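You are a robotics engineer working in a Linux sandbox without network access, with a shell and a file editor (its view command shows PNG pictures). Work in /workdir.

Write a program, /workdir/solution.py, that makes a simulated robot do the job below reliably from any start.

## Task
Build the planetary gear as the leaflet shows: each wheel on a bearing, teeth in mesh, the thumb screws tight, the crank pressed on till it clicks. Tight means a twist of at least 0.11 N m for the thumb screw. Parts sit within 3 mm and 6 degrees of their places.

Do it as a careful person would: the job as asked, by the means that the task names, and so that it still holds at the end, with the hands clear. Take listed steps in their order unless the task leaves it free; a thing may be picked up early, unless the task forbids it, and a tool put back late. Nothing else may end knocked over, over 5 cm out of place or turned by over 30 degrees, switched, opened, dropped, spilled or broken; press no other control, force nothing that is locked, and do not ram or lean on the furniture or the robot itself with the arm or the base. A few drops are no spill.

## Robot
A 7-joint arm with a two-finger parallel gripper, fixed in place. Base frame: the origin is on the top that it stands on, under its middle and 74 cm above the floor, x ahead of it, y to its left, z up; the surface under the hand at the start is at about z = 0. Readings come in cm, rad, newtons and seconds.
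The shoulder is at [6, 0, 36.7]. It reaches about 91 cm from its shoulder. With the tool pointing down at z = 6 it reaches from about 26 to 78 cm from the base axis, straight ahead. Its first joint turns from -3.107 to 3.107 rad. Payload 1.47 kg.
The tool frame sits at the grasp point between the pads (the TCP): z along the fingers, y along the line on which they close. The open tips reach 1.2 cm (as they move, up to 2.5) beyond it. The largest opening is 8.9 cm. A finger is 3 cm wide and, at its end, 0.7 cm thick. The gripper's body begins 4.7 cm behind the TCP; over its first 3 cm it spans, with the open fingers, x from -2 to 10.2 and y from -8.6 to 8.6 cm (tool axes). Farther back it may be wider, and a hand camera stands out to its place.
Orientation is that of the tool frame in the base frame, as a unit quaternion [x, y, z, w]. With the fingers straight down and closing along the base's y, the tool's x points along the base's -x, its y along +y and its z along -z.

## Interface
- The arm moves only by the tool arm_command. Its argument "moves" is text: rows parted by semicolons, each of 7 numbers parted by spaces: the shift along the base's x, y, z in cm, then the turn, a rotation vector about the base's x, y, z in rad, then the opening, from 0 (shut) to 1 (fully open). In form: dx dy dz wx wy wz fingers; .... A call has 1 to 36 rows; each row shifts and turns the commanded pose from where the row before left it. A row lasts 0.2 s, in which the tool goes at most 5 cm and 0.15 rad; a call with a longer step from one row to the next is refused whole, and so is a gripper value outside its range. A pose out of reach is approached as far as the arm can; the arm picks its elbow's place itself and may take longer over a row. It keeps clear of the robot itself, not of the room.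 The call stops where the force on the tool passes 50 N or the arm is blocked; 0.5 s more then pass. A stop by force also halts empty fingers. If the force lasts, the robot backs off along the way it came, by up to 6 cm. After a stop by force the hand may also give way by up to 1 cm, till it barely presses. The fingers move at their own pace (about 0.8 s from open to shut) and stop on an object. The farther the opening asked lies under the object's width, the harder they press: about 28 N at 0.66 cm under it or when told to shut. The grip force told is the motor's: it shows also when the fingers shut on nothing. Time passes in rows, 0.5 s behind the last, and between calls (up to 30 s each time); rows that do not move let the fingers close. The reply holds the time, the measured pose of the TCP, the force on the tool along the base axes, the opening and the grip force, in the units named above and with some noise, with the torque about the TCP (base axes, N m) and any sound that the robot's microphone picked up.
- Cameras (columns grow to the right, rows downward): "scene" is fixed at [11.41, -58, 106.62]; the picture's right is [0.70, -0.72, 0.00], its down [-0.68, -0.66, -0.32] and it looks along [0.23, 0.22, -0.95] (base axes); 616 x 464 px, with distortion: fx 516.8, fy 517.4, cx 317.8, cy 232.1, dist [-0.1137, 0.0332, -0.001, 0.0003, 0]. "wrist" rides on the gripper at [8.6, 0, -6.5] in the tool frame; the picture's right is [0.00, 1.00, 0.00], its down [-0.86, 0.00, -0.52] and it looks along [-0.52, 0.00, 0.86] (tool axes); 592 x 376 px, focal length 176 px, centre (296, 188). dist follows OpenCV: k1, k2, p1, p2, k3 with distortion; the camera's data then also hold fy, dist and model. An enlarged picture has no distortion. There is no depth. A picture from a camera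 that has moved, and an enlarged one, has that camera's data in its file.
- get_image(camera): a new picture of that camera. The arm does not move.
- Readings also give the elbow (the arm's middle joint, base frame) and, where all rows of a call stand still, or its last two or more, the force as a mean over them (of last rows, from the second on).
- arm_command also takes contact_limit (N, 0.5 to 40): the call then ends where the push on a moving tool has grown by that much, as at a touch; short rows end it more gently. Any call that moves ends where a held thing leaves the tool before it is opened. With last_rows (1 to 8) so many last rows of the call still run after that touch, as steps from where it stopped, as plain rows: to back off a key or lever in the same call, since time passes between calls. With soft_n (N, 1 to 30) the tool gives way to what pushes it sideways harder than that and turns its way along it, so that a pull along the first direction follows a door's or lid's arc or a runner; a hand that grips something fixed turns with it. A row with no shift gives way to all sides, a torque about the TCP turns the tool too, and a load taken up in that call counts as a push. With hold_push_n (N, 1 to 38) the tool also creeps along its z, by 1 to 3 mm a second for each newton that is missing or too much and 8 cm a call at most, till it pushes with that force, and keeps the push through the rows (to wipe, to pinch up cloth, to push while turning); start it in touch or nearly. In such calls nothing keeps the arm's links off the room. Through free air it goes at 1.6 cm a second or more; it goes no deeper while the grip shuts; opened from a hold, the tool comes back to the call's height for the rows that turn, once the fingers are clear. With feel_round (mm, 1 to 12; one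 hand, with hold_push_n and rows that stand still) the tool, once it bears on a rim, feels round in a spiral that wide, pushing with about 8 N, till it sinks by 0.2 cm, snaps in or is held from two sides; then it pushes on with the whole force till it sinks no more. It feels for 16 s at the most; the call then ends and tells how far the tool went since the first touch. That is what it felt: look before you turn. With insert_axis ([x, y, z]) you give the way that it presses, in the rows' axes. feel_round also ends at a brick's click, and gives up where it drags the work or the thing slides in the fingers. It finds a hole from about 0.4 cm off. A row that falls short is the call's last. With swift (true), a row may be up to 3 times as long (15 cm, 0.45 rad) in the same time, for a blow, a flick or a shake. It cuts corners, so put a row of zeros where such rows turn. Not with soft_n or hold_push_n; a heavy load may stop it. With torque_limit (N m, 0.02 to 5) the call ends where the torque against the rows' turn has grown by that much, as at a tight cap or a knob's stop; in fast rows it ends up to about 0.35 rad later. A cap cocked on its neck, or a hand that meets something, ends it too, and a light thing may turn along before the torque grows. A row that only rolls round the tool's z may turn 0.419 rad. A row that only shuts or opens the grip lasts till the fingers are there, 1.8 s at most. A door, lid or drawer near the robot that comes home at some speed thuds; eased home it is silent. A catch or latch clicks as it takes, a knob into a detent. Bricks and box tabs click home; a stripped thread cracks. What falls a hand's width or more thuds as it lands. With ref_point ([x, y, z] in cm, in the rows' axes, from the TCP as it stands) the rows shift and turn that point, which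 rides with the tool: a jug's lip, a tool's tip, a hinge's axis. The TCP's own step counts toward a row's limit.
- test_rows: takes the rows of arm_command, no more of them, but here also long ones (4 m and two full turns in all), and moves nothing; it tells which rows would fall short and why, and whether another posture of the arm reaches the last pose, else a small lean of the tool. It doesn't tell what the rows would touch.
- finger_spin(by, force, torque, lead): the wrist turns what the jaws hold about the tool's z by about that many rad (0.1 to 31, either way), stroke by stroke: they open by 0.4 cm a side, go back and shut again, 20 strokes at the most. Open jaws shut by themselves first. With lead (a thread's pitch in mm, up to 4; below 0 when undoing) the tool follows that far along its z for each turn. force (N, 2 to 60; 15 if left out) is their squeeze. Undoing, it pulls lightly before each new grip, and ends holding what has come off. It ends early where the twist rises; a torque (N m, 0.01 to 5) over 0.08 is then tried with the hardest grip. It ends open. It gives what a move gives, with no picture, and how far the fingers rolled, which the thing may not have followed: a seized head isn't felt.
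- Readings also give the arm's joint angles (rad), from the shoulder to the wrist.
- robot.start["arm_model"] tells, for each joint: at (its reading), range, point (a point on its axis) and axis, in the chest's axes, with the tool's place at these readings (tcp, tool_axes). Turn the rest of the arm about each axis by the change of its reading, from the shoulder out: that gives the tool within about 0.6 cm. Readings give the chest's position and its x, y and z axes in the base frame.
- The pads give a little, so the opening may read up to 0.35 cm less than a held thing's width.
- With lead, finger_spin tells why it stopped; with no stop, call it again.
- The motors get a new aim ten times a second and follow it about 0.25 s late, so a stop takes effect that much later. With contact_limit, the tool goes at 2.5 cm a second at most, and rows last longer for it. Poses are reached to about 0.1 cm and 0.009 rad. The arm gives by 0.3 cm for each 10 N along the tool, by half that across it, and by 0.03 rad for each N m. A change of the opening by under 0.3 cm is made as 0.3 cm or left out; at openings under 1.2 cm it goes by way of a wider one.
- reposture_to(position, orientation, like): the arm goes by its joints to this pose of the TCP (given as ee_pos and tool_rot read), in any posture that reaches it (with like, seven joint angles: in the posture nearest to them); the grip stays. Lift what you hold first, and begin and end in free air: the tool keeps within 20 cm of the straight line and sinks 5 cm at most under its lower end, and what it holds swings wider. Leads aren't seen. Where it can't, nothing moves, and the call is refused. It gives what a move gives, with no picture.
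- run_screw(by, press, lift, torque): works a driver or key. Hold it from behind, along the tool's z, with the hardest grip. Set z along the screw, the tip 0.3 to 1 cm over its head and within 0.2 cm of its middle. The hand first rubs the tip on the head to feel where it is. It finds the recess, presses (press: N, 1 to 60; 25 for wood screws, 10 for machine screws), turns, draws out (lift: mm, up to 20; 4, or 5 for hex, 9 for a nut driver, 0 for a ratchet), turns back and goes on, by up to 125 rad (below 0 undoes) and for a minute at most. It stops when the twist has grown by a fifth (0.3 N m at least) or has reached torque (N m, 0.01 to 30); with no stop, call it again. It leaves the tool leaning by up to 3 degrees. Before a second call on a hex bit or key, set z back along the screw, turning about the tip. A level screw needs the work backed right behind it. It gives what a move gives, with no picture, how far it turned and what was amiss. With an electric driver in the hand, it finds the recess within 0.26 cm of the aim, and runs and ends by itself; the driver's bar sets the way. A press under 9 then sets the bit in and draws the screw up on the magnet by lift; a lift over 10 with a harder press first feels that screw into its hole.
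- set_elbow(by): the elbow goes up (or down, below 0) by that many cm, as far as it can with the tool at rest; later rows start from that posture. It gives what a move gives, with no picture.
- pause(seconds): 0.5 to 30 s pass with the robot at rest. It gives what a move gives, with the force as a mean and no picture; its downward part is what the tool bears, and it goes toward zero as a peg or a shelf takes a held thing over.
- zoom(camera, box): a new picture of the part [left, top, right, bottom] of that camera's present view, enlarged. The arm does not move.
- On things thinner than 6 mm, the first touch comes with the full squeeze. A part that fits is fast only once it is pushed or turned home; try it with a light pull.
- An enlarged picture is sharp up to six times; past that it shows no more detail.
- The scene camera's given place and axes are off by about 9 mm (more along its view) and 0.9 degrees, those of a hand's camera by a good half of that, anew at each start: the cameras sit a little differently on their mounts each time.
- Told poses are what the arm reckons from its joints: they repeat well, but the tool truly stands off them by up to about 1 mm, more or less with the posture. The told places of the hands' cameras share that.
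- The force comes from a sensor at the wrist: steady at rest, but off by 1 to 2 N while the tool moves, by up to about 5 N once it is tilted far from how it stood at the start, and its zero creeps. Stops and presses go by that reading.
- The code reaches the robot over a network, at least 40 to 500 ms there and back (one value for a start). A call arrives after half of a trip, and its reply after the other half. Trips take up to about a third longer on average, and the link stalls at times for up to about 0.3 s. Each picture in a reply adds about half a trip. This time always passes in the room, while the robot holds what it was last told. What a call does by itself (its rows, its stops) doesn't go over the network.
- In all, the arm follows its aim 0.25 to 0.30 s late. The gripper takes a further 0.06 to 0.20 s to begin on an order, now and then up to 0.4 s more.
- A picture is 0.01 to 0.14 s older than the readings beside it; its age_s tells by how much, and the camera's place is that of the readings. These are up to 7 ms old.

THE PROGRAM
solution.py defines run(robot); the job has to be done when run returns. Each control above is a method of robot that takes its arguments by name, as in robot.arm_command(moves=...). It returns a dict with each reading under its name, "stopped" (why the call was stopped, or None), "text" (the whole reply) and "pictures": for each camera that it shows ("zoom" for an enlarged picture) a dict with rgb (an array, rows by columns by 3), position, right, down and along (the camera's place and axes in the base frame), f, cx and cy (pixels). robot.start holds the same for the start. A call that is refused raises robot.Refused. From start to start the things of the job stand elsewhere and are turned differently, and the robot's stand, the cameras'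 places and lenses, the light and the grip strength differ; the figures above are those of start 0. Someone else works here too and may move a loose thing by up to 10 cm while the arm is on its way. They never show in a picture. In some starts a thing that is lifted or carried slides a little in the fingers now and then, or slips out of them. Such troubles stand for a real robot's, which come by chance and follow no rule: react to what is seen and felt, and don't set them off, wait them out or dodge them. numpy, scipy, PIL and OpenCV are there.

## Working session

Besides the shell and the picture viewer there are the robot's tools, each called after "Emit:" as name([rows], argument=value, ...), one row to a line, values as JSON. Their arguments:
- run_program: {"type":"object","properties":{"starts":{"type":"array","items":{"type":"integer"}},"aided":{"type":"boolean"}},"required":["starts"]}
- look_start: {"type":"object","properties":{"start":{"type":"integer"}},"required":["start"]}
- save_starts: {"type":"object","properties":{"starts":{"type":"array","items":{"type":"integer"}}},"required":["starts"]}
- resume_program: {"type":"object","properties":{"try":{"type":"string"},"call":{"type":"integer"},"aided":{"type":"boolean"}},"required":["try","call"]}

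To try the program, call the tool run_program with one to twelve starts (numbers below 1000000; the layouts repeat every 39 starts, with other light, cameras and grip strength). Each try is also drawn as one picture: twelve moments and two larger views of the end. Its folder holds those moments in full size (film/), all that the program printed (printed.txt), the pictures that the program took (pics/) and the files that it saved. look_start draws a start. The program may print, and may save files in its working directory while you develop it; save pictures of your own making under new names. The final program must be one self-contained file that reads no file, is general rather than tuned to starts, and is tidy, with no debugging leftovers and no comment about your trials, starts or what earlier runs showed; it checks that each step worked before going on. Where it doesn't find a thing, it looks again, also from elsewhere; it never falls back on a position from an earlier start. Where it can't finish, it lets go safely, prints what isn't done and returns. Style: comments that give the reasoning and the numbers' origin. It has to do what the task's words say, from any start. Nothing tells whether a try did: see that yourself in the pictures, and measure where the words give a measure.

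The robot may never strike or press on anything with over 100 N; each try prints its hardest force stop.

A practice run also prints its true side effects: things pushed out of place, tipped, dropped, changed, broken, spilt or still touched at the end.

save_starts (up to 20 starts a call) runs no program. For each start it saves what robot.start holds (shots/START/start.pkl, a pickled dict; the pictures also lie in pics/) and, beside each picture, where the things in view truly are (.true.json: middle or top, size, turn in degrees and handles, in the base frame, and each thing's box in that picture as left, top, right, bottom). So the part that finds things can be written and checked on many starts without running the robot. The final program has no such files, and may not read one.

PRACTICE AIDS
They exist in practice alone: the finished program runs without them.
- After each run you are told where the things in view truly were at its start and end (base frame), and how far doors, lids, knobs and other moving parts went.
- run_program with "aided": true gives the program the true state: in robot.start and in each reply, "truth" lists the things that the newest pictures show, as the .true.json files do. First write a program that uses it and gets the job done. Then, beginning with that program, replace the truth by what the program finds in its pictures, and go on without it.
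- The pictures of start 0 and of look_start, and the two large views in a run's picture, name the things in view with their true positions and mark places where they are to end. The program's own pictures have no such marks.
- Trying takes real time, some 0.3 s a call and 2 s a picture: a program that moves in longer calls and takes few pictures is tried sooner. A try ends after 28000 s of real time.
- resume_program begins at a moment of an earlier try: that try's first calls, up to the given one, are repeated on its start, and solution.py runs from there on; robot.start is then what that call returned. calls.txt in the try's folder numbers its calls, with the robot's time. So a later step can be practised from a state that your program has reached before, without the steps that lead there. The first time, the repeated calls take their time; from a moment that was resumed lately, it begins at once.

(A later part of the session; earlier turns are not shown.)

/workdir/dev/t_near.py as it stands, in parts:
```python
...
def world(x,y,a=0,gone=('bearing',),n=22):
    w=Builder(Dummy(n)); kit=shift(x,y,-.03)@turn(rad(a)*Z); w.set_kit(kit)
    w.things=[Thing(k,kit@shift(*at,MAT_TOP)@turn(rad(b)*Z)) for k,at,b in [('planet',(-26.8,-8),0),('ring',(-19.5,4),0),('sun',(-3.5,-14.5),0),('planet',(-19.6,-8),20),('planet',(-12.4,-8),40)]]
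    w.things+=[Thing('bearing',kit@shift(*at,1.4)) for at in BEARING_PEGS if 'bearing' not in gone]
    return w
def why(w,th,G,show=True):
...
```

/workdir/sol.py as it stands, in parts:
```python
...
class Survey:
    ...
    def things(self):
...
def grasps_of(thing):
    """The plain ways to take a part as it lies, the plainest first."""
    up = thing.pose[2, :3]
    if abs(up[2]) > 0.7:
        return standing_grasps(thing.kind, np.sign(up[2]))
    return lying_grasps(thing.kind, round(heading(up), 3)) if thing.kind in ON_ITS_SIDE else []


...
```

```bash
cd /workdir && cat src/60_job.py src/72_fetch.py
```

```text
# ---------------------------------------------------------------- getting about and looking

class Workplace:
    """The arm at the table: knows the kit's frame and the obstacles, travels and takes views."""

    def __init__(self, robot):
        self.robot = robot
        self.arm = Arm(robot)
        self.kit = self.fixed = self.maps = None
        self.base = None     # the kit frame as the base plate has it: the plate lies loose on the mat
        self.things = []     # every loose thing seen, as Thing
        self.built = [Thing("base", np.eye(4))]   # the parts in their places, in the plate's frame
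        self.refuted = []    # kinds and places of patches that proved to be no such part
        self.held = None     # the part in the hand, as Thing with its pose in the tool frame

    def set_kit(self, kit, leaflet_foot=lambda x: np.full(len(x), LEAFLET_FOOT[0])):
        self.kit = self.base = kit
        self.fixed = Heights(kit, leaflet_foot)

    def heights(self, without=None):
        heights = self.fixed.copy()
        for frame, things in ((np.eye(4), self.things), (self.base, self.built)):
            for thing in things:
                if thing is not without:
                    heights.add(frame @ thing.pose, thing.solid)
        return heights

    def posture(self, T, heights):
        """Joint angles for T with the forearm clear of the room, or None."""
        q = self.arm.kin.inverse(T)
        if q is None or heights.gap(self.arm.kin.link_points(q), 1.0) < 1.5:
            return None
        return q

    def bulk(self):
        """Points on the hand and on what it holds, in the tool frame."""
        load = [self.held.points[::5]] if self.held else []
        return np.vstack([*hand_points(round(self.arm.opening, 1)), *load])

    def rearmost(self, T, bulk):
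        return apply(inv(self.kit) @ T, bulk)[:, 1].max()

    def way_to(self, goal, q, bulk):
        """Poses from here to the goal as the joints would go to q, and how many of them only roll.

        Rows that roll far get shared out among the wrist's joints, which twists the arm."""
        arm = self.arm
        start, q0 = arm.pose, arm.joints
        roll = q[6] - q0[6] if abs(q[6] - q0[6]) > 2.2 else 0
        rolled = [start @ turn(a * Z) for a in np.linspace(0, roll, 1 + int(abs(roll) / 0.3))]
        start, q0 = rolled[-1], q0 + roll * np.eye(7)[6]
        shares = np.linspace(0, 1, 2 + int(max(norm(goal[:3, 3] - start[:3, 3]) / 4, abs(q - q0).max() / 0.13)))
        way = [arm.kin.forward(q0 + s * (q - q0))[0] for s in shares]
        off = start[:3, 3] - way[0][:3, 3], goal[:3, 3] - way[-1][:3, 3]
        rear = max(REAR, self.rearmost(start, bulk), self.rearmost(goal, bulk))
        for s, T in zip(shares, way):   # the joint model is 0.6 cm off: bend the way to its ends
            T[:3, 3] += (1 - s) * off[0] + s * off[1]
            T[2, 3] = (1 - s) * start[2, 3] + s * goal[2, 3]
            T[:3, 3] -= max(self.rearmost(T, bulk) - rear, 0) * self.kit[:3, 1]
        return rolled + way[1:-1] + [goal], len(rolled) - 1

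    def travel(self, goal):
        """Up as far as the way needs, across, and down to the goal."""
        arm, heights, bulk = self.arm, self.heights(), self.bulk()
        q = arm.kin.inverse(goal)
        if q is None:
            raise Trouble("a pose is out of reach")
        way, rolls = self.way_to(goal, q, bulk)
        # Any loose thing may have been moved into the way, so the hand crosses above them all.
        loose = max([thing.points[:, 2].max() for thing in self.things], default=PATCHES["sun"][1]) + 0.7
        for floor in np.arange(min(arm.position[2], goal[2, 3]), 55, 1.0):
            raised = [shift(0, 0, max(0, floor - T[2, 3])) @ T for T in way]
            if all(apply(T, bulk)[:, 2].min() > loose and heights.lets_pass(T, bulk) for T in raised):
                break
        else:
            raise Trouble("no free way for the hand")
        if rolls:
            if floor > arm.position[2]:
                arm.move(raised[0], 4.5)
            if arm.reposture(raised[rolls], np.r_[arm.joints[:6], q[6]]):
                raised = raised[rolls:]
        stopped = arm.follow(raised if raised[0][2, 3] > arm.position[2] + 0.2 else raised[1:])
        if stopped:
            raise Trouble(f"the way was cut short: {stopped}")
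        above = arm.kin.inverse(raised[-1])
        if (norm(arm.position - raised[-1][:3, 3]) > 0.5 or norm(rotvec(goal @ inv(arm.pose))) > 0.04
                or abs(arm.joints - (q if above is None else above)).max() > 0.7):
            self.right_posture(raised[-1], q, heights)
        if norm(arm.position - goal[:3, 3]) > 0.25 and arm.probe(goal, 8):
            arm.move(raised[-1])
            raise Trouble("the hand met something on its way down")

    def right_posture(self, T, q, heights):
        """Sets a drifted elbow or wrist right, above T: told poses repeat only in like postures, and a
        low elbow could strike something. Where the arm finds no way at once, it goes in stages."""
        arm = self.arm
        for rise, stages in ((5, 1), (12, 1), (12, 5), (20, 5)):
            high = shift(0, 0, rise) @ T
            arm.move(shift(0, 0, high[2, 3] - arm.position[2]) @ arm.pose, 4.5)
            aim = arm.kin.inverse(high)
            postures = np.linspace(arm.joints, q if aim is None else aim, stages + 1)[1:]
            poses = [arm.kin.forward(between)[0] for between in postures[:-1]] + [high]
            if (all(heights.lets_pass(shift(0, 0, -3) @ P, self.bulk()) for P in poses)
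                    and all(map(arm.reposture, poses, postures))):
                break
        arm.move(shift(0, 0, arm.position[2] - T[2, 3]) @ T)
        arm.move(T)

    def view_from(self, eyes, points):
        """Brings the camera to one of the eyes, the first if it is no harder to reach, with the
        points in sight above the fingers. Tells whether one would do."""
        arm, heights, bulk, options = self.arm, self.heights(), self.bulk(), []
        for order, eye in enumerate(eyes):
            bearing = heading(eye - arm.kin.shoulder)
            now = -wrap(heading(arm.pose[:3, 1]) + PI / 2 - bearing)   # about the last joint's angle
            options += [(order + abs(roll - now) + max(0, abs(roll) - 2) + 6 * abs(lean), eye, bearing, roll, lean)
                        for roll in np.r_[now, np.arange(-2.75, 2.8, 0.25)] for lean in (0, 0.25, -0.25, 0.5)]
        for _, eye, bearing, roll, lean in sorted(options, key=first):
            T = turn(bearing * Z) @ turn(-lean * Y) @ turn((PI - roll) * Z) @ DOWN
            T[:3, 3] = eye - T[:3, :3] @ CAMERA[:3, 3]
            view = arm.camera(T)
            pixels = view.project(points)
            if (view.holds(pixels, 6).all() and pixels[:, 1].max() < view.centre[1] + 25
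                    and self.rearmost(T, bulk) < REAR and heights.lets_pass(T, bulk)
                    and self.posture(T, heights) is not None):
                self.travel(T)
                return True
        return False

    def find_kit(self):
        """Wide pictures tell roughly where the kit is, and closer looks confirm it. Failing that,
        the hand goes high up for new pictures, straight on and to either side."""
        arm, pictures = self.arm, self.robot.start["pictures"].values()
        bearing = heading(arm.position - arm.kin.shoulder)
        for aside in (0, 0.7, -0.7, 1.4, -1.4, 0):
            frames = [found for picture in pictures for found in rough_kit_frames(View(picture))]
            for _, frame in sorted(frames, key=first, reverse=True)[:2]:
                self.set_kit(frame)
                try:
                    self.centre_on_base()
                    return self.calibrate()
                except (Trouble, *BAD_FIT) as trouble:
                    print(f"base plate: {trouble}")
            arm.lift(max(0.5, 36 - arm.position[2]), 4.5)
            lookout = arm.kin.shoulder + polar(42, bearing + aside, 8)
            self.travel(shift(lookout) @ turn((bearing + aside + PI) * Z) @ DOWN)
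            pictures = [self.robot.get_image(camera=name)["pictures"][name] for name in ("scene", "wrist")]
        raise Trouble("the base plate was not found")

    def centre_on_base(self):
        around = apply(self.kit, polar(11, angles(12), TRACK_TOP))
        # From this height the fingers clear the leaflets, even if the kit is not where it seems.
        if not self.view_from([apply(self.kit, (x, -3, LEAFLET_TOP + 11)) for x in (6, 0, -6)], around):
            raise Trouble("its likely place is out of sight")
        view = self.arm.look(around)
        # The camera's told place may be 2 cm off along its view, which changes the track's size.
        kit, share = max((find_track(view, self.kit, z) for z in (0, -1.5, 1.5)), key=second)
        if share < 0.5:
            raise Trouble("its track is not at the likely place")
        self.set_kit(kit)

    def calibrate(self):
        """Fits the camera's seat on the hand, and the kit's pose, to views of the base plate.

        Views with the wrist rolled fix the seat sideways, leaning ones fix it along the fingers,
        and views with the plate off to one side tell the camera's roll from the kit's."""
        arm, views, biases = self.arm, [], []
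        centre = apply(self.kit, (0, 0, 4.0))
        bearing = heading(centre - arm.kin.shoulder)
        around = apply(self.kit, np.vstack([polar(7.4, angles(12), TRACK_TOP), PINS + PIN_TOP * Z]))
        for roll, lean, aside, distance in ((0, 0.45, 0, 10), (0, 0, 7, 10), (0, 0, -7, 10), (0, -0.3, 0, 12),
                                            (1.1, 0, 5, 9), (2.2, 0, -3, 10), (-1.1, 0, -5, 9), (-2.2, 0, 3, 10)):
            T = (shift(centre) @ turn((bearing + PI - roll) * Z) @ DOWN @ turn(lean * Y)
                 @ shift(-1, aside, -distance))
            self.travel(T)
            arm.rest()
            views.append(arm.look(around))
            tool, told = views[-1].told @ inv(CAMERA), told_pose(arm.reply)
            biases.append(np.r_[tool[:3, 3] - told[:3, 3], rotvec(tool @ inv(told))])
        arm.bias = np.mean(biases, 0)
        share, mount, kit = fit_camera(views, self.kit)
        if share < 0.6:
            raise Trouble("the hand camera could not be calibrated on it")
        grey = np.median(np.vstack([v.picture["rgb"][::4, ::4].reshape(-1, 3) for v in views]), 0)
        arm.gains = grey.mean() / grey   # mat and plate fill these pictures, and both are grey
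        arm.mount = mount
        self.set_kit(kit)
        self.maps = Survey(kit)

    def picture_of(self, points, height, aside=np.zeros(3)):
        """An enlarged picture of the points from about `height` above them, or None."""
        middle = points.mean(0) + aside
        inward = unit((self.arm.kin.shoulder - middle) * [1, 1, 0])
        eyes = [middle + (height + up) * Z + back * inward
                for up, back in ((0, 0), (0, -4), (0, 4), (5, 0), (5, -7), (5, 7), (10, 0), (5, 14), (10, 24))]
        return self.arm.look(points) if self.view_from(eyes, points) else None

    def picture_beside(self, points):
        """A second picture from 7 cm aside, which gives the depth, or None."""
        eye, (x, y) = self.arm.camera().eye, self.arm.pose[:3, :2].T
        x = unit(x * [1, 1, 0])
        eyes = [eye + 7 * way + up * Z for up in (0, 5) for way in (x, y, -y, -x)]
        return self.arm.look(points) if self.view_from(eyes, points) else None

    def survey(self, tiles, aside=np.zeros(3)):
        """Looks over the tiles, and takes what is in them for patches yet to be measured."""
        self.arm.grip(FULL_OPENING)
        for tile in tiles:
            view = self.picture_of(apply(self.kit, block(tile, 0, 2)), 27, aside)
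            if view:
                self.maps.add(tile, view, self.base, self.built[1:])

        def seen(thing):
            return any(inside(tile, apply(inv(self.kit), thing.middle)) for tile in tiles)

        patches = [patch for patch in self.maps.things() if seen(patch)]
        for patch in patches:
            for kind, point in self.refuted:
                patch.merit *= 0.25 if kind == patch.kind and norm((patch.middle - point)[:2]) < 1.5 else 1
        self.things = [thing for thing in self.things if not seen(thing)] + patches
        note("survey", tiles, patches)

    def survey_round(self, point, radius):
        at = apply(inv(self.kit), point)
        self.survey([tile for tile in TILES if inside(tile, at, radius)])

    def cover_alike(self, view, kind, near):
        """Covers the built parts in a view that could be taken for a loose one of that kind."""
        for part in self.built:
            if part.kind in ALIKE.get(kind, {kind}) and inside(PLATE, apply(inv(self.base), near), 5):
                mask = silhouette(view, self.base @ part.pose, part.solid)
                view.cover |= cv2.dilate(mask, disc(0.15 * view.scale(near)))

    def views_round(self, kind, near, radius, height):
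        """Pictures of a place from all round it, 40 degrees aslant, for a part of that kind."""
        around = near + np.vstack([polar(radius, angles(8)), [2 * Z]])
        views = list(filter(None, (self.picture_of(around, height, polar(0.8 * height, a)) for a in angles(5))))
        for view in views:
            self.cover_alike(view, kind, near)
        return views

    def examine(self, thing, thorough=False):
        """Measures a thing in two close views; a steel part that does not show well from above is
        looked at from all round if need be. Tells whether it is the part it was taken for."""
        size = np.ptp(np.vstack(SOLIDS[thing.kind]), axis=0)
        radius = max(*size[:2], 0.6 * size[2], 2.4) / 2 + (2.2 if thing.kind == "crank" else 1.2)
        near = thing.middle
        if not thing.measured:
            near[2] = floors_near(self.kit, near, 0).max() + 0.8
        around = near + np.vstack([polar(radius, angles(8)), [0.7 * size[2] * Z]])
        self.arm.grip(FULL_OPENING)
        views = [self.picture_of(around, max(15, 11 + 1.5 * radius))]
        views += [views[0] and self.picture_beside(around)]
        for view in filter(None, views):
            self.cover_alike(view, thing.kind, near)
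        pose, grade = measure(thing.kind, views, near, self.kit) if all(views) else (None, 0)
        if thing.kind == "bearing" and grade < 0.74:
            views = self.views_round("bearing", near, radius, 12)
            pose, grade = tilted_bearing(views, near, self.kit)
        if thing.kind == "screw" and grade < 0.62 and thorough:
            views = self.views_round("screw", near + Z, 3.2, 13)
            pose, grade = Knurl(views, near).search_askew(near) if len(views) > 2 else (None, 0)
        note("examine", thing.kind, grade, pose, thing, views)
        # True parts grade 0.75 or more; a doubtful patch has to do as well.
        thing.measured = grade > (0.62 if thing.merit > 0.3 else 0.74) and not any(
            part.kind == thing.kind and norm((self.base @ part.pose - pose)[:3, 3]) < 1 for part in self.built)
        if not thing.measured:
            thing.merit = 0
            self.refuted.append((thing.kind, near))
            return False
        thing.pose, thing.solid, thing.merit = pose, SOLIDS[thing.kind], 1.0

        def stands_for_it(other):
            if other.kind == thing.kind:
                return norm((other.middle - thing.middle)[:2]) < 0.4 * size[:2].max()
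            return not other.measured and thing.kind != "ring" and thing.distance(other.middle) < 0.3

        self.things = [other for other in self.things if other is thing or not stands_for_it(other)]
        return True


# ---------------------------------------------------------------- fetching a part the right way up

# A short part cannot be turned through a right angle and set down flat, as a corner of each pad
# would come under it. It is let go this far short of flat, well past its tipping point.
ONTO_ITS_END = {"bearing": 0.9, "planet": 0.8, "sun": 0.25}
ONTO_ITS_SIDE = {"screw": 0.35, "planet": 0.2}
SHUT = 0.15   # an opening at which the tips act as one, but do not squeeze each other


class Fetcher(Handler):
    """Finds a part and ends up holding it ready to fit, turning it over on the way if need be."""

    def on_plate(self, thing):
        return inside(PLATE, apply(inv(self.base), thing.middle))

    def find(self, kind, passed_over=()):
        """A measured part of that kind. If none is known, the table is searched again tile by tile,
        at last from the sides too, which shows what the gear hides."""
        here = apply(inv(self.kit), self.arm.position if self.scene is None else self.scene)
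        nearest = sorted(TILES, key=lambda tile: norm(np.reshape(tile, (2, 2)).mean(1) - here[:2]))
        outer = [tile for tile in OUTER_TILES   # but not those under the robot itself
                 if norm((apply(self.kit, block(tile, 0, 0).mean(0)) - self.arm.kin.shoulder)[:2]) > 25]
        looks = [(tile, np.zeros(3)) for tile in nearest + outer]
        looks += [(tile, self.kit[:3, :3] @ aside) for aside in ((7, 4, -4), (-7, -4, -4)) for tile in nearest]
        while True:
            least = 0.3 if len(looks) > 2 * len(TILES) else 0.02
            known = [t for t in self.things if t.kind == kind and t.merit > least and t not in passed_over]
            if known:
                # What has fallen on the plate comes first, as it is in the way of the building.
                thing = max(known, key=lambda t: (t.merit > 0.5 and self.on_plate(t), t.measured, t.merit))
                likely = thing.merit > 0.5
                if self.examine(thing, thorough=likely):
                    return thing
                if likely:   # it may have been moved, by 10 cm at most
                    self.survey_round(thing.middle, 10)
            elif looks and not passed_over:
                tile, aside = looks.pop(0)
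                self.survey([tile], aside)
                if kind in ("bearing", "screw") and len(looks) in (2 * len(TILES), 0):
                    for order, thing in enumerate(self.on_the_gear(kind) + self.maps.glints(kind, here)):
                        if self.examine(thing, thorough=order < 4):
                            self.things.append(thing)
                            return thing
            else:
                return None

    def on_the_gear(self, kind):
        """The likeliest place of a screw that has fallen onto the gear, which the survey leaves out."""
        centre = apply(self.base, 5 * Z)
        views = self.views_round(kind, centre, 7.5, 17) if kind == "screw" else []
        note("gear", views)
        return [Thing(kind, shift(Knurl(views, centre).busiest(centre, 7.5) - Knurl.HEAD))] if views else []

    def neighbours(self, thing, reach):
        points = thing.points[::4]
        corners = points[cv2.convexHull(points[:, :2].astype(np.float32), returnPoints=False).ravel()]
        gaps = [(min(map(other.distance, corners)), other) for other in self.things if other is not thing]
        return [other for gap, other in sorted(gaps, key=first) if gap < reach]

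    def measure_neighbours(self, thing, reach):
        for other in self.neighbours(thing, reach):
            if other in self.things and not other.measured and other.merit > 0.3:
                self.examine(other)

    def spots_for(self, kind, up, near, heights):
        """Places on the mat that are clear all round for a part with its direction `up` upwards,
        the roomiest in easy reach first."""
        points = Thing(kind, resting(kind, up, np.zeros(3), 0)).points
        spots, spare = heights.free_spots(norm(points[:, :2], axis=1).max() + 0.6)
        reach = norm((spots - self.arm.kin.shoulder)[:, :2], axis=1)
        costs = 0.03 * norm(spots - near, axis=1) - np.minimum(spare, 4) + 0.3 * np.maximum(abs(reach - 47) - 11, 0)
        costs += 5 * (norm(spots - near, axis=1) < 4)   # where it lies now has not done
        # What rolls off the mat's edge there would fall from the table.
        costs += 0.5 * np.maximum(MAT[2] + 7 - apply(inv(self.kit), spots)[:, 1], 0)
        chosen = []
        for spot in spots[np.argsort(costs)]:
            if len(chosen) < 14 and all(norm(spot - other) > 6 for other in chosen):
                chosen.append(spot)
        return chosen

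    def ways_to_move(self, thing, heights, seats):
        """Functions that give the goals for a grasp: standing the part up, else laying it where it
        can be stood up from. The hand leans by some 60 degrees for that, and needs a bare lane.
        Each goal leaves the part so that the next grasp is handy, and the last one reaches a seat."""
        kind = thing.kind

        def leading_to(goals_for, grasps):
            good = (grasp for grasp in grasps
                    if self.best_goal(inv(grasp.pose), grasp.width, goals_for(grasp), heights, np.inf)[0] < np.inf)
            return list(itertools.islice(good, 8))

        def fitting(grasps):
            grasps = [grasp for grasp in grasps if grasp.fitting]
            return leading_to(lambda grasp: seats, grasps) if seats else grasps[:8]

        def handy(up, grasps, count):
            poses = []
            for spot in self.spots_for(kind, up, thing.middle, heights):
                turns = [resting(kind, up, spot, a) for a in angles(12)]
                good = (T for T in turns if any(self.strain(T @ g.pose, (g.width + 1.2,), heights) < 2 for g in grasps))
                if abs(up[2]) > 0.7 and kind not in ("carrier", "crank"):   # round: all headings are alike
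                    good = turns if next(good, None) is not None else []
                poses += good
                if len(poses) >= count:
                    break
            return poses

        stands = handy(Z, fitting(standing_grasps(kind, 1)), 72)
        if kind in ("spacer", "bearing"):   # their ends are alike
            stands += [about(Thing(kind, T).middle, PI * T[:3, 0]) @ T for T in stands]

        @functools.lru_cache(maxsize=None)
        def layings(*up):
            grasps = grasps_of(Thing(kind, resting(kind, np.array(up), np.zeros(3), 0)))
            next_goals = toppling if kind in ONTO_ITS_END else standing
            steep = fitting(grasps) if kind == "screw" else leading_to(next_goals, grasps)
            return handy(np.array(up), steep, 16)

        def standing(grasp):
            return stands

        def lying(grasp):
            across = unit(np.cross(Z, grasp.pose[:3, 1]))
            return layings(*across) + layings(*-across) if abs(grasp.up[2]) > 0.7 else layings(*grasp.up)

        def toppling(grasp):
            goals, short = (lying(grasp), ONTO_ITS_SIDE) if abs(grasp.up[2]) > 0.7 else (stands, ONTO_ITS_END)

            def aslant(T):
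                tilted = T @ turn(short[kind] * np.cross(grasp.up, T[2, :3]))
                low, tilted_low = (Thing(kind, P).points[:, 2].min() for P in (T, tilted))
                return shift(0, 0, low - tilted_low) @ tilted

            level = abs(grasp.pose[2, 1]) < 0.1   # else it would come to rest on a finger
            return list(map(aslant, goals)) if level else []

        def elsewhere(grasp):
            spots = self.spots_for(kind, grasp.up, thing.middle, heights)[:4]
            return [resting(kind, grasp.up, spot, a) for spot in spots for a in angles(12)]

        if kind not in ON_ITS_SIDE or (thing.pose[2, 2] > 0.7 and kind != "screw"):
            return [standing]
        if abs(thing.pose[2, 2]) > 0.7:   # on the wrong end
            return [toppling if kind in ONTO_ITS_SIDE else lying, elsewhere]
        return [standing] * (kind not in ("screw", "bearing")) + [toppling] * (kind in ONTO_ITS_END) + [lying]

    def move_part(self, thing, seats=()):
        """Sets a part down elsewhere, better placed for taking. Tells whether there was a way."""
        heights = self.heights(thing)
        ways = self.ways_to_move(thing, heights, seats)
        for grasps, goals_for in itertools.product((grasps_of, awkward_grasps), ways):
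            pick = self.plan(thing, grasps(thing), goals_for, heights)
            note("plan", thing.kind, grasps.__name__[:5] + " " + goals_for.__name__, pick)
            if pick:
                self.pick(thing, pick)
                self.set_down(goals_for(pick.grasp))
                return True
        return False

    def drag(self, thing):
        """Slides a hemmed-in part into the open, with the shut finger tips bearing on it: they
        hold better than the ground does. Tells whether there was a way."""
        arm, heights, middle = self.arm, self.heights(thing), thing.middle
        body = np.vstack([middle + share * (thing.points[::2] - middle) for share in (0.5, 0.9)])
        top, grasps = np.r_[middle[:2], thing.points[:, 2].max()], grasps_of(thing)[:72:3]
        stances = [(0, x, y) for x in (0, 0.8, -0.8, 1.5, -1.5) for y in (0, 0.8, -0.8)]
        stances += [(lean, 0, 0) for lean in (0.3, -0.3, 0.6, -0.6)]
        hands = [(4 * abs(lean) + abs(x) + 2 * abs(y), pinch(top, Z, polar(1, a), SHUT, lean) @ shift(x, y, 0))
                 for a in angles(24) for lean, x, y in stances]
        hands = [(cost + self.strain(T, (SHUT,), heights), T) for cost, T in hands]
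        hands = [T for cost, T in sorted(hands, key=first) if cost < np.inf]
        options = []
        for move in (polar(length, a) for length in (1.5, 3, 4.5) for a in angles(16)):
            way = [shift(share * move) for share in np.linspace(0.1, 1, 10)]
            blocked = min(heights.gap(apply(P, body), 0) for P in way) < min(heights.gap(body, 0), 0) - 0.05
            falls = heights.gap(middle + [move], 0) > heights.gap(middle[None], 0) + 0.3
            to_the_edge = apply(inv(self.kit), middle + move)[1] < MAT[2] + 3 and move @ self.kit[:3, 1] < -0.1
            if blocked or falls or to_the_edge:
                continue
            T = next((T for T in hands if all(heights.room(P @ T, (SHUT,)) for P in way[::3])
                      and self.strain(way[-1] @ T, (SHUT,), heights) < np.inf), None)
            if T is not None:
                roomy = sum(heights.room(way[-1] @ thing.pose @ g.pose, (g.width + 1.2,)) for g in grasps)
                options.append((roomy - 0.05 * norm(move), move, T))
        roomy, move, T = max(options, key=first, default=(0, None, None))
        note("drag", thing.kind, len(hands), len(options), roomy, move)
        if roomy <= 0:
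            return False
        self.scene = middle
        arm.grip(SHUT)
        self.travel(shift(0, 0, 3) @ T)
        arm.move(shift(0, 0, 0.8) @ T)
        if arm.probe(shift(0, 0, -0.5) @ T, 2.5, 0.2):
            arm.rows([np.r_[arm.loading_step(0.12), 0, 0, 0]])
            arm.rows([np.r_[move / 15, 0, 0, 0]] * 15, contact_limit=7)
            thing.pose = shift((arm.position - T[:3, 3]) * [1, 1, 0]) @ thing.pose
        arm.lift(3.5, 0.7)
        return True

    def make_room(self, thing):
        """Does one thing to free a hemmed-in part, the least first. Tells whether there was one."""
        phantoms = [other for other in self.neighbours(thing, 6) if other.merit < 0.3]
        self.things = [other for other in self.things if other not in phantoms]
        close, farther = ([other for other in self.neighbours(thing, reach) if other.measured][:4] for reach in (2, 9))
        return bool(phantoms or any(map(self.move_part, close)) or self.drag(thing)
                    or any(map(self.move_part, farther[len(close):])))

    def fetch(self, kind, goals):
        """Ends holding a part of that kind so that it can be put at one of the goals."""
        passed_over = []
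        for _ in range(14):
            thing = self.find(kind, passed_over)
            if thing is None and not passed_over:
                raise Hopeless(f"no {kind} is to be found")
            if thing is None:   # each of them is hemmed in
                if not any(map(self.make_room, passed_over)):
                    raise Trouble(f"the fingers cannot get at the {kind}")
                passed_over = []
                continue
            if apply(inv(self.kit), thing.points)[:, 1].max() > MAT[3]:   # here the hand needs all the room there is
                self.fixed = Heights(self.kit, self.maps.leaflet_foot)
            for reach in (3.0, 9.0):
                self.measure_neighbours(thing, reach)
                fitting = [grasp for grasp in grasps_of(thing) if grasp.fitting]
                pick = self.plan(thing, fitting, lambda grasp: goals, self.heights(thing))
                note("plan", kind, "direct", pick)
                if pick:
                    return self.pick(thing, pick)
                if self.move_part(thing, goals):
                    break
            else:
                if not (self.on_plate(thing) and self.make_room(thing)):
                    passed_over.append(thing)
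        raise Trouble(f"the {kind} could not be stood up")
```

```bash
cd /workdir && cat src/70_handle.py; cat src/50_map.py; cat dev/off.py | head -40
```

```text
# ---------------------------------------------------------------- taking and setting down

ROOM_COST = {1.0: 0, 0.5: 0.3, 0.25: 1.2, 0.12: 3.0}
RELEASE = 0.6     # the fingers open by this much to let go
Pick = collections.namedtuple("Pick", "grasp opening")


class Handler(Workplace):
    """Plans grasps, picks parts up, checks how they sit in the hand and sets them down."""

    grasp = None    # by which the held part was taken
    scene = None    # where a part was last handled, and so where to look if it is lost
    failed = ()     # poses of the tool at which a part could not be taken

    def strain(self, T, openings, heights):
        """A cost for having the tool at T: little room, a joint near its end, a straight wrist."""
        key = (tuple(np.round(T, 3).ravel()), openings)
        if key not in heights.costs:
            room = heights.room(T, openings)
            q = self.posture(T, heights) if room else None
            # A wrist bent backwards or far aside hangs low, and the arm twists on its way there.
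            if (q is None or abs(q[6]) > 2.97 or q[5] < -0.1 or abs(q[4]) > 1.7
                    or self.arm.kin.inverse(shift(0, 0, 7) @ T) is None):
                heights.costs[key] = np.inf
            else:
                near_ends = np.maximum([abs(q[6]) - 2.3, abs(q[6]) - 2.88, 0.8 - q[3], 0.6 - q[5]], 0)
                heights.costs[key] = (ROOM_COST[room] + 0.1 * abs(q[6]) + 0.2 * abs(q[4])
                                      + near_ends @ (1, 40, 2, 1.5))
        return heights.costs[key]

    def best_goal(self, in_hand, width, goals, heights, enough=0.0):
        """The cheapest of the goals for a part held so, with its cost."""
        best = (np.inf, None)
        for goal in goals:
            T = goal @ inv(in_hand)
            if T[2, 2] < -0.45:   # the fingers lean by 63 degrees at most
                best = min(best, (self.strain(T, (width, width + RELEASE), heights), goal), key=first)
            if best[0] < enough:
                break
        return best

    def plan(self, thing, grasps, goals_for, heights):
        """The cheapest Pick with which the part can also be brought to a goal, or None."""
        best, least = None, np.inf
        for grasp in grasps:
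            if grasp.cost + 0.15 >= least:
                break
            T, up = thing.pose @ grasp.pose, thing.pose[:3, :3] @ grasp.up
            for play, cost in ((1.2, grasp.cost), (0.6, grasp.cost + 0.4)):
                opening = grasp.width + play
                if cost >= least or not heights.room(shift(2 * up) @ T, (opening,)):
                    continue
                cost += self.strain(T, (opening, grasp.width), heights)
                cost += 2 * sum(norm((T - tried)[:3, 3]) < 1 and norm(rotvec(T @ inv(tried))) < 0.3
                                for tried in self.failed)
                if cost < least and self.arm.kin.inverse(shift(5 * up) @ T) is None:
                    break
                if cost < least:
                    at_goal, _ = self.best_goal(inv(grasp.pose), grasp.width, goals_for(grasp), heights, 0.8)
                    cost += np.floor(at_goal / 0.8)   # any easy goal will do
                if cost < least:
                    best, least = Pick(grasp, opening), cost
        return best

    def part_fitter(self, thing, margin=0.4, loose=False):
        """Takes a picture where the hand is; returns a function that fits the part's pose to it."""
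        points = thing.points
        view = self.arm.look(np.vstack([points.min(0) - margin, points.max(0) + margin, points]))
        if loose:
            self.cover_alike(view, thing.kind, thing.middle)
        view.cover |= self.arm.fingers_in(view)
        knurl = thing.kind == "screw" and Knurl([view], thing.middle)
        cues = part_cues(thing.kind, view)

        def fit(start, pivot, spread):
            if knurl:
                pose, grade = knurl.refine(start, pivot, spread)
            else:
                pose, grade = refine(cues, start, pivot, spread, (12, 8, 5, 3, 2))
            note("fit", thing.kind, grade, pose, thing.pose, pivot, view)
            return ring_phase([view], pose) if thing.kind == "ring" else pose, grade

        return fit

    def pick(self, thing, pick):
        arm, grasp = self.arm, pick.grasp
        up = thing.pose[:3, :3] @ grasp.up
        tips = apply(grasp.pose, hand_points(round(grasp.width, 1))[0]) @ grasp.up
        depth = (np.vstack(SHAPES[thing.kind]) @ grasp.up).max() - tips.min()
        failed, self.failed = self.failed, (*self.failed, thing.pose @ grasp.pose)
        self.scene = thing.middle
        arm.grip(pick.opening)
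        self.travel(shift((depth + 2.5) * up) @ thing.pose @ grasp.pose)
        fit = self.part_fitter(thing, loose=True)
        pose, grade = fit(thing.pose, shift(thing.middle), (0.15, 0.15, 1e-4, 1e-4, 1e-4, 0.04))
        end_on = abs(facing(arm.camera(), pose))
        in_place = norm(Thing(thing.kind, pose).middle - thing.middle) < 0.4
        if (grade < 0.55 and {"screw": end_on > 0.75, "bearing": end_on < 0.4}.get(thing.kind)
                or 0.17 < grade < 0.45 and in_place):
            pose = thing.pose   # little of it shows from here; the fingers will tell
        elif grade < 0.45 or not in_place:
            thing.measured = False
            raise Trouble(f"the {thing.kind} is no longer where it was")
        thing.pose = pose
        T = pose @ grasp.pose
        arm.move(shift((depth + 0.4) * up) @ T)
        touched = arm.probe(T, 4)
        if touched and (arm.position - T[:3, 3]) @ up > 0.25:
            raise Trouble(f"the fingers met something above the {thing.kind}")
        if not touched and norm(arm.position - T[:3, 3]) > 0.1:
            arm.move(T)
        before = arm.pose
        arm.grip(0)
        # The pads centre the part between them; the closing may also shake the arm a little.
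        in_hand = inv(shift((arm.position - before[:3, 3]) * [0, 0, 1]) @ before) @ pose
        in_hand = shift(0, -(in_hand @ grasp.pose)[1, 3], 0) @ in_hand
        note("picked", thing.kind, arm.opening, in_hand, inv(grasp.pose))
        if not -0.4 < arm.opening - grasp.width < 0.25:
            thing.measured, closed = False, arm.opening
            arm.grip(pick.opening)
            raise Trouble(f"the fingers closed to {closed:.1f} cm on the {thing.kind}")
        self.things.remove(thing)
        self.held, self.grasp, self.failed = Thing(thing.kind, in_hand), grasp, failed
        arm.move(shift(1.8 * up) @ arm.pose, 0.75)

    def holding(self):
        return self.held is not None and self.arm.opening > 0.6 * self.grasp.width

    def check_hold(self):
        """Measures where the part sits between the pads: it can slide and swing in their plane.
        Tells whether the picture showed that."""
        arm = self.arm
        if not self.holding():
            raise Trouble(f"the {self.held.kind} has slipped out of the fingers")
        thing = Thing(self.held.kind, arm.pose @ self.held.pose)
        closing = arm.pose[:3, 1]
        pivot = shift(apply(arm.pose, (0, 0, tip_reach(self.grasp.width) - 0.5)))
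        pivot[:3, :3] = np.stack([unit(np.cross(closing, Z)), closing, unit(Z - closing * closing[2])], 1)
        fit = self.part_fitter(thing, 0.8)
        free = (0.1, 0.06, 0.15, 0.005, 0.03, 0.02)
        poses = [thing.pose]
        if thing.kind == "sun":   # its round shaft can roll between the pads, and its teeth with it
            poses = [thing.pose @ turn(a * Z) for a in wrap(angles(5, PI / 6), PI / 6)]
        pose, grade = max((fit(start, pivot, free) for start in poses), key=second)
        for drop, swung, start in itertools.product((0.2, 0.45, 0.7, 1.0), (0, 0.15, -0.15), poses):
            if grade > (0.45 if thing.kind == "screw" else 0.62):   # as good as an unmoved part gets
                break
            start = pivot @ shift(0, 0, -drop) @ turn(swung * Y) @ inv(pivot) @ start
            other, better = fit(start, pivot, free)
            pose, grade = (other, better) if better > grade + 0.1 else (pose, grade)
        if grade < 0.4:
            return False
        # One picture tells the depth only to a millimetre, that of a screw's knurl to three, and
        # glare makes short parts seem aslant. Changes as small as that are mostly the picture's.
        moved = inv(pivot) @ pose @ inv(thing.pose) @ pivot
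        undo, spread = np.zeros(6), np.array(free)
        doubt, share = (0.35, 1.0) if thing.kind == "screw" else (0.15, 0.5)
        if abs(moved[0, 3]) < doubt:
            undo[0], spread[0] = -share * moved[0, 3], 0.015
        if thing.kind in ("bearing", "spacer", "screw") and abs(rotvec(moved)[1]) < 0.15:
            undo[4], spread[4] = -rotvec(moved)[1], 0.002
        pose, _ = fit(pivot @ twist(undo) @ inv(pivot) @ pose, pivot, spread)
        self.held.pose = inv(arm.pose) @ pose
        return True

    def carry(self, goals, hover, enough=0.0):
        """Brings the held part above the best of the goals, and returns that goal. The finger tips
        may seem a hair too deep for it, as the part's height in the hand is not known that well."""
        heights = self.heights()
        for slack in (0, 0.4):
            raised = [shift(0, 0, slack) @ goal for goal in goals]
            _, goal = self.best_goal(self.held.pose, self.grasp.width, raised, heights, enough)
            if goal is not None:
                goal = shift(0, 0, -slack) @ goal
                self.travel(shift(0, 0, hover) @ goal @ inv(self.held.pose))
                return goal
        raise Trouble(f"there is no room to put the {self.held.kind} down as it is held")

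    def let_go(self):
        """Opens the fingers a little; returns the part as it was left."""
        thing = Thing(self.held.kind, self.arm.pose @ self.held.pose)
        self.arm.grip(self.grasp.width + RELEASE)
        self.held, self.scene = None, thing.middle
        return thing

    def set_down(self, goals, enough=0.0):
        """Carries the held part to one of the goals, lowers it till it touches, and leaves it there."""
        goal = self.carry(goals, 3.0, enough)
        self.check_hold()
        T = goal @ inv(self.held.pose)
        self.arm.move(shift(0, 0, 1.2) @ T)
        self.arm.probe(shift(0, 0, -0.6) @ T, 2.5, 0.3)
        self.things.append(self.let_go())
        self.arm.lift(3.5)


# ---------------------------------------------------------------- what stands in the way

# On the robot's stand, in the base frame: a post behind the arm, and the arm's own foot.
POST = cylinder(5, 0, 90, (-10, 15))
COLUMN = cylinder(7.5, 0, 42, (6, 0))
LEAFLET_SLOPE, LEAFLET_TOP = 1.25, 25.0        # they lean back by about 45 degrees


class Heights:
    """The top of whatever stands on each square millimetre of the table.

    The hand comes from above, so a pose that is clear of this map can be reached and left
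    straight up."""

    BOX, CELL = (-85, 60, -50, 60), 0.1
    AROUND = np.vstack([polar(1, angles(8)), np.zeros((1, 3))])

    def __init__(self, kit, leaflet_foot):
        """leaflet_foot(x) is the y in the kit frame at which the leaflets meet the table."""
        self.kit, self.to_kit = kit, inv(kit)
        self.costs = {}   # of tool poses already weighed against this map
        x, y = (np.arange(a, b, self.CELL) for a, b in (self.BOX[:2], self.BOX[2:]))
        ramp = (y[:, None] - leaflet_foot(x)[None, :]) * LEAFLET_SLOPE
        self.grid = np.clip(ramp, 0, LEAFLET_TOP).astype(np.float32)
        self.add(np.eye(4), [box_points(*STAND, 50), POST, COLUMN])
        self.add(kit, [block(MAT, 0, MAT_TOP), block(RACK, 0, 1.15)]
                 + [cylinder(RACK_BOSS, 0, RACK_TOP, at) for at in RACK_SOCKETS]
                 + PEGS)

    def cells(self, points):
        return (apply(self.to_kit, points)[..., :2] - self.BOX[::2]) / self.CELL

    def add(self, T, pieces):
        for piece in pieces:
            points = apply(T, piece)
            hull = cv2.convexHull(np.round(self.cells(points)).astype(np.int32))
            x0, y0 = np.maximum(hull.min((0, 1)), 0)
            x1, y1 = hull.max((0, 1)) + 1
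            window = self.grid[y0:max(y1, 0), x0:max(x1, 0)]
            if window.size:
                layer = np.zeros_like(window)
                cv2.fillConvexPoly(layer, hull - (x0, y0), float((points[:, 2] - self.kit[2, 3]).max()))
                np.maximum(window, layer, out=window)

    def clear(self, point, radius):
        cv2.circle(self.grid, tuple(int(round(v)) for v in self.cells(point)), int(radius / self.CELL), 0, -1)

    def copy(self):
        other = object.__new__(Heights)
        other.__dict__.update(self.__dict__, grid=self.grid.copy(), costs={})
        return other

    def gap(self, points, margin):
        """How far the points are above everything within `margin` sideways of them."""
        cells = np.round(self.cells(points[:, None] + margin * self.AROUND)).astype(int)
        x, y = (np.clip(cells[..., i], 0, self.grid.shape[1 - i] - 1) for i in (0, 1))
        return (points[:, 2] - self.kit[2, 3] - self.grid[y, x].max(1)).min()

    def room(self, T, openings):
        """The widest of a few sideways margins that the fingers have at T; 0 if they have none."""
        fingers, body = (apply(T, np.vstack(p)) for p in zip(*(hand_points(round(o, 1)) for o in openings)))
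        for margin in (1.0, 0.5, 0.25, 0.12):
            if self.gap(fingers, margin) > -0.02 and self.gap(body, 0.6 + margin) > 0.6 + margin:
                return margin
        return 0.0

    def lets_pass(self, T, points):
        return self.gap(apply(T, points), 1.2) > 1.2

    def free_spots(self, radius):
        """Places on the mat with nothing but bare mat within the radius, and how much more."""
        bare = cv2.distanceTransform((abs(self.grid - MAT_TOP) < 0.01).astype(np.uint8), cv2.DIST_L2, 5) * self.CELL
        spots = apply(self.kit, plane_grid(MAT, MAT_TOP, 2.0).reshape(-1, 3))
        x, y = np.round(self.cells(spots)).astype(int).T
        return spots[bare[y, x] > radius], bare[y, x][bare[y, x] > radius] - radius


import sys, json, pickle, glob, time
sys.path.insert(0,'/workdir')
from sol import *
from PIL import Image
from mont import mont
np.set_printoptions(suppress=True,precision=3,linewidth=170)
def loadpic(path):
    d=json.load(open(path+'.json')); d['rgb']=np.array(Image.open(path+'.png').convert('RGB')); return d
def vload(d): return View(d['picture'],d['mount'],d['gains'])
def overlay(view,pts,s=2,col=(255,0,255),im=None):
    if im is None: im=cv2.resize(view.picture['rgb'],None,fx=s,fy=s,interpolation=cv2.INTER_CUBIC)
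    for u in view.project(pts)*s-0.5: cv2.circle(im,(int(round(u[0])),int(round(u[1]))),1,col,-1)
    return im
def truth0(s): return json.load(open(f'/workdir/shots/{s}/pics/000_scene.true.json'))['things']
def kit0(s):
    b=[t for t in truth0(s) if t['name']=='skate bearing']; yaw=rad(b[0]['yaw'])
    c=np.mean([t['centre'] for t in b],0); c[2]=0
    return shift(c)@turn(yaw*Z)@shift(19.25,15,0)
class Dummy:
    def __init__(s,n): s.start=pickle.load(open(f'/workdir/shots/{n}/start.pkl','rb'))
STARTS=[0,2,3,4,6,8,10,12,16,17]
def data(s): return pickle.load(open(f'/workdir/runs/006_start{s}/data.pkl','rb'))
KIND={'skate bearing':'bearing','planet gear':'planet','sun gear':'sun','ring gear':'ring','brass spacer':'spacer','carrier bridge':'carrier','thumb screw':'screw','crank':'crank','hand crank':'crank'}
```

```bash
cd /workdir && cat src/*.py > sol.py && cat > dev/t_ring.py <<'E'
import sys; sys.path.insert(0,'/workdir/dev')
from t_near import *
w=world(43.5,-2.2); w.things=[t for t in w.things if t.kind=='ring']; th=w.things[0]
G=[g for g in grasps_of(th) if g.fitting]
print(len(G)); why(w,th,G,True)
E
timeout 100 python3 dev/t_ring.py | tail -40; sed -n 1,110p src/80_build.py
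```

```text
   links [ 0.  0. -1.  0.] [ 0.18  0.28  0.    3.    0.01 -0.14  1.31] 1.0
   links [ 0.  0. -1.  0.] [ 0.26  0.28  0.    3.03 -0.01 -0.16 -2.09] 1.0
   links [ 0.  0. -1.  0.] [ 0.26  0.28  0.    3.02  0.01 -0.16  1.04] 1.0
   links [ 0.  0. -1.  0.] [ 0.33  0.27  0.    3.06 -0.01 -0.19 -2.37] 1.0
   links [ 0.  0. -1.  0.] [ 0.33  0.27  0.    3.06  0.01 -0.19  0.76] 1.0
   ik [ 0.  0. -1.  0.] None 1.0
   ik [ 0.  0. -1.  0.] None 1.0
   ik [ 0.  0. -1.  0.] None 0.5
   ik [ 0.  0. -1.  0.] None 0.5
   ik [ 0.  0. -1.  0.] None 1.0
   ik [ 0.  0. -1.  0.] None 1.0
   ik [ 0.  0. -1.  0.] None 0.25
   links [ 0.  0. -1.  0.] [-0.13  0.27  0.    3.07  0.   -0.2  -0.75] 1.0
   links [ 0.  0. -1.  0.] [-0.14  0.27  0.    3.06 -0.   -0.19  2.4 ] 1.0
   links [ 0.  0. -1.  0.] [-0.06  0.28  0.    3.03  0.   -0.16 -1.02] 1.0
   links [ 0.  0. -1.  0.] [-0.07  0.28  0.    3.03  0.   -0.16  2.12] 1.0
   links [ 0.  0. -1.  0.] [ 0.01  0.28  0.    3.   -0.   -0.14 -1.29] 1.0
   links [ 0.  0. -1.  0.] [ 0.01  0.28  0.    3.    0.   -0.14  1.85] 1.0
   links [ 0.  0. -1.  0.] [ 0.1   0.26  0.    3.   -0.   -0.12 -1.56] 1.0
   links [ 0.  0. -1.  0.] [ 0.1   0.26  0.    3.    0.01 -0.11  1.58] 1.0
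   links [ 0.  0. -1.  0.] [ 0.18  0.25  0.    3.01 -0.01 -0.12 -1.82] 1.0
   links [ 0.  0. -1.  0.] [ 0.18  0.25  0.    3.01  0.01 -0.12  1.31] 1.0
   links [ 0.  0. -1.  0.] [ 0.26  0.25  0.    3.03 -0.01 -0.14 -2.09] 1.0
   links [ 0.  0. -1.  0.] [ 0.26  0.25  0.    3.03  0.01 -0.14  1.04] 1.0
   links [ 0.  0. -1.  0.] [ 0.33  0.24  0.    3.07 -0.01 -0.17 -2.37] 1.0
   links [ 0.  0. -1.  0.] [ 0.33  0.24  0.    3.07  0.01 -0.17  0.76] 1.0
   ik [ 0.  0. -1.  0.] None 1.0
   ik [ 0.  0. -1.  0.] None 1.0
   ik [ 0.  0. -1.  0.] None 1.0
   ik [ 0.  0. -1.  0.] None 1.0
   ik [ 0.  0. -1.  0.] None 1.0
   ik [ 0.  0. -1.  0.] None 1.0
   ik [ 0.  0. -1.  0.] None 0.25
   links [ 0.  0. -1.  0.] [-0.13  0.24  0.    3.07  0.   -0.18 -0.75] 1.0
   links [ 0.  0. -1.  0.] [-0.14  0.24  0.    3.07 -0.   -0.17  2.4 ] 1.0
   links [ 0.  0. -1.  0.] [-0.06  0.25  0.    3.03  0.   -0.14 -1.02] 1.0
   links [ 0.  0. -1.  0.] [-0.07  0.25  0.    3.03  0.   -0.14  2.12] 1.0
   links [ 0.  0. -1.  0.] [ 0.01  0.25  0.    3.01 -0.   -0.12 -1.29] 1.0
   links [ 0.  0. -1.  0.] [ 0.01  0.25  0.    3.01  0.   -0.12  1.85] 1.0
Counter({'links': 28, 'fingers': 16, 'body': 14, 'ik': 14})
# ---------------------------------------------------------------- the leaflet's steps

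# place: of the part's underside, in the plate's frame; turns: how many headings are alike;
# entry: the height above that place at which the part can first touch; hover: from where the
# pins are in sight past it; bites: the height under which a tight fit may hold it (0 for a loose
# one); twist: how far to turn it to and fro where it catches; tips: where the finger tips bear
# on it to press it home, and their opening.
Step = collections.namedtuple("Step", "kind place turns entry hover bites twist tips", defaults=(0, 0, None))
SPACER_SEAT = COLLAR_TOP + 0.7
CARRIER_SEAT = SPACER_SEAT + 2.2
SUN_SHOULDER, SUN_TOP = COLLAR_TOP + 5.35, COLLAR_TOP + 6.6
STEPS = (
    [Step("bearing", at + COLLAR_TOP * Z, 24, top - COLLAR_TOP, 6.1, top - COLLAR_TOP, 0, (0.7, 1.2))
     for at, top in zip([np.zeros(3), *PINS], [CENTRE_PIN_TOP] + 3 * [PIN_TOP])]
    + [Step("planet", pin + COLLAR_TOP * Z, 12, 3.6, 6.8, 0.65, 0, (1.4, 1.2)) for pin in PINS]
    + [Step("sun", COLLAR_TOP * Z, 12, 3.1, 6.8, 0.65, 0.07, (6.6, SHUT)),
       Step("ring", TRACK_TOP * Z, 36, 3.7, 7.5, 0, 0.025)]
    + [Step("spacer", pin + SPACER_SEAT * Z, 24, 2.9, 6.5) for pin in PINS]
    + [Step("carrier", CARRIER_SEAT * Z, 3, 3.7, 6.0, 0, 0.03)]
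    + [Step("screw", pin + (PIN_TOP - LEAD_IN) * Z, 24, LEAD_IN, 6.5) for pin in PINS]
    + [Step("crank", SUN_SHOULDER * Z, 1, 1.25, 4.0, 1.25, 0, (1.27, 1.2))])
TIGHT = 0.16    # N m: 0.11 is asked for, and the wrist's sensor may err by 0.02
STROKE = 1.4    # how far the fingers can turn a screw without coming near the sun's shaft


class Builder(Fitter):
    left = 0.0    # how far the part last placed still stands above its seat

    def planets_heading(self):
        """The mean heading of the planets' teeth, from their pattern of colour round each pin."""
        view = self.picture_of(apply(self.base, polar(6.5, angles(12), 4.0)), 20)
        if view is None:
            raise Trouble("the planets cannot be seen")
        colour, around = colourfulness(view.rgb, "planet"), angles(360)
        teeth = [(sample(colour, view.project(apply(self.base, pin + polar(1.9, around, COLLAR_TOP + 0.9)))[None])[0]
                  * np.exp(12j * around)).mean() for pin in PINS]
        note("teeth", np.degrees(np.angle(teeth) / 12), np.abs(teeth), view)
        return np.angle(sum(teeth)) / 12

    def seats(self, step):
        """The poses in which the part is right. Of 12 : 12 : 36 teeth, a gap has to face a tooth."""
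        yaw = PIN_ANGLES[0] if step.kind == "carrier" else 0
        if step.kind in ("sun", "ring"):
            planets = self.planets_heading()
            yaw = PI / 12 - planets if step.kind == "sun" else (planets - PI / 12) / 3
        return [shift(step.place) @ turn((yaw + a) * Z) for a in angles(step.turns)]

    def place(self, step):
        """Fetches the part and leaves it on its seat, or as far down as a tight fit lets it go."""
        arm, seats = self.arm, self.seats(step)
        self.fetch(step.kind, [self.base @ seat for seat in seats])
        seat = inv(self.base) @ self.carry([self.base @ seat for seat in seats], step.hover)
        if not self.check_hold():
            raise Trouble(f"the {step.kind} does not show where it should be between the fingers")
        self.locate()
        arm.clicks = 0
        T, axis = self.base @ seat @ inv(self.held.pose), apply(self.base, step.place)
        if arm.kin.inverse(T) is None:
            raise Trouble(f"the {step.kind} has swung in the fingers, and its place is out of reach")
        arm.settle(shift(0, 0, step.entry + 0.4) @ T)
        if step.kind == "screw":
            self.tap_in(shift(0, 0, step.entry) @ T)
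        else:
            (self.work_in if step.bites < step.entry else self.find_mouth)(T, step, axis)
            self.left = self.push(T[2, 3], 9, 0.25)
            note("worked", step.kind, self.left)
            if not self.holding() or not -0.55 < self.left < step.bites + 0.3:
                raise Trouble(f"the {step.kind} stopped {self.left:.1f} cm above its place")
        self.let_go()
        self.built.append(Thing(step.kind, seat))

    def reject(self, part, reason):
        """Counts a placed part as loose again, so that it will be looked for and taken anew."""
        self.built.remove(part)
        self.things.append(Thing(part.kind, self.base @ part.pose))
        raise Trouble(f"the {part.kind} {reason}")

    def press_home(self, part, step):
        for _ in range(3):
            self.left = self.press(part, step.tips[0] * Z, step.tips[1], max(self.left, 0) + 0.3)
            if self.arm.clicks if part.kind == "crank" else self.left < 0.15:
                break
        if abs(self.left) > 0.3:
            self.reject(part, f"was {self.left:.1f} cm off its height when pressed")
        if part.kind == "crank" and not self.arm.clicks:
            raise Hopeless("the crank was pressed down, but no click was heard")

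    def confirm(self, part, step):
        """Looks whether a loose fit has stayed in its place. Brass does not show against the yellow
        planets, but a spacer that went down its pin's whole length cannot be elsewhere."""
        self.arm.lift(step.entry + 1.5)
        if part.kind != "spacer":
            thing = Thing(part.kind, self.base @ part.pose)
            pose, grade = self.part_fitter(thing)(thing.pose, shift(thing.middle), (0.2, 0.2, 0.3, 0.05, 0.05, 0.01))
            off = norm((pose - thing.pose)[:3, 3]) + slant(pose) * np.ptp(thing.points[:, 0]) / 2
            note("confirm", part.kind, grade, off)
            if grade < 0.3 or off > 0.6:
                self.reject(part, "has not stayed in its place")

    def tighten(self, screw):
        """Takes a started screw from above and turns it till it is both down and tight."""
        arm, lowest = self.arm, PIN_TOP - LEAD_IN - THREAD
        heights, head = self.heights(screw), self.base @ screw.pose
        outward = heading((head - self.base)[:3, 3])

        def tool(roll):   # the finger tips start level with the underside of the head, which sinks
            tips = apply(head, (0, 0, SCREW_TOP - 1.1))
            return shift(tips + tip_reach(1.9) * Z) @ turn((outward + roll) * Z) @ DOWN

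        # Midway through a stroke, the fingers close across the line from the screw to the sun.
```

```bash
cd /workdir && timeout 200 python3 dev/fake2.py "[(22,43.5,-2.2,0)]" bearing,planet,ring v 2>&1 | head -50
```

```text
(43.5, -2.2, 0)    plan bearing direct None
   move bearing [-27.5 -15.    1.4] axis [0. 0. 1.] reach 20 rel heading -2.1
   plan bearing grasp standing (np.float64(1.05), 3.4, -0.34)
   plan bearing direct (np.float64(0.8), 3.4, 0.0)
   plan bearing direct None
   move bearing [-22.  -15.    1.4] axis [0. 0. 1.] reach 23 rel heading -2.3
   plan bearing grasp standing (np.float64(0.6), 3.4, -0.2)
   plan bearing direct (0, 3.4, 0.0)
   plan bearing direct (0, 3.4, 0.0)
   plan bearing direct (np.float64(0.8), 3.4, 0.0)
   plan planet direct None
   move planet [-26.8  -8.    0.8] axis [0. 0. 1.] reach 15 rel heading -2.38
   plan planet grasp standing None
   plan planet awkwa standing None
   plan planet direct None
   move planet [-26.8  -8.    0.8] axis [0. 0. 1.] reach 15 rel heading -2.38
   plan planet grasp standing None
   plan planet awkwa standing None
   plan planet direct None
   move planet [-19.6  -8.    0.8] axis [0. 0. 1.] reach 21 rel heading -2.62
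   plan planet grasp standing (np.float64(1.05), 5.3, -0.34)
   plan planet direct (0.0, 5.3, 0.0)
   plan planet direct None
   move planet [-26.8  -8.    0.8] axis [0. 0. 1.] reach 15 rel heading -2.38
   plan planet grasp standing None
   plan planet awkwa standing None
   plan planet direct None
   move planet [-26.8  -8.    0.8] axis [0. 0. 1.] reach 15 rel heading -2.38
   plan planet grasp standing None
   plan planet awkwa standing None
   plan planet direct (0.0, 5.3, 0.0)
   plan planet direct None
   move planet [-26.8  -8.    0.8] axis [0. 0. 1.] reach 15 rel heading -2.38
   plan planet grasp standing None
   plan planet awkwa standing (np.float64(1.47), 5.4, -0.52)
   plan planet direct (0.0, 5.3, 0.0)
   plan ring direct None
   move ring [-19.5   4.    0.8] axis [0. 0. 1.] reach 18 rel heading 3.04
   plan ring grasp standing None
   plan ring awkwa standing None
   plan ring direct None
   move ring [-19.5   4.    0.8] axis [0. 0. 1.] reach 18 rel heading 3.04
   plan ring grasp standing None
   plan ring awkwa standing None
   plan ring direct None
   move ring [-19.5   4.    0.8] axis [0. 0. 1.] reach 18 rel heading 3.04
   plan ring grasp standing None
   plan ring awkwa standing None
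   plan ring direct None
   move ring [-19.5   4.    0.8] axis [0. 0. 1.] reach 18 rel heading 3.04
```

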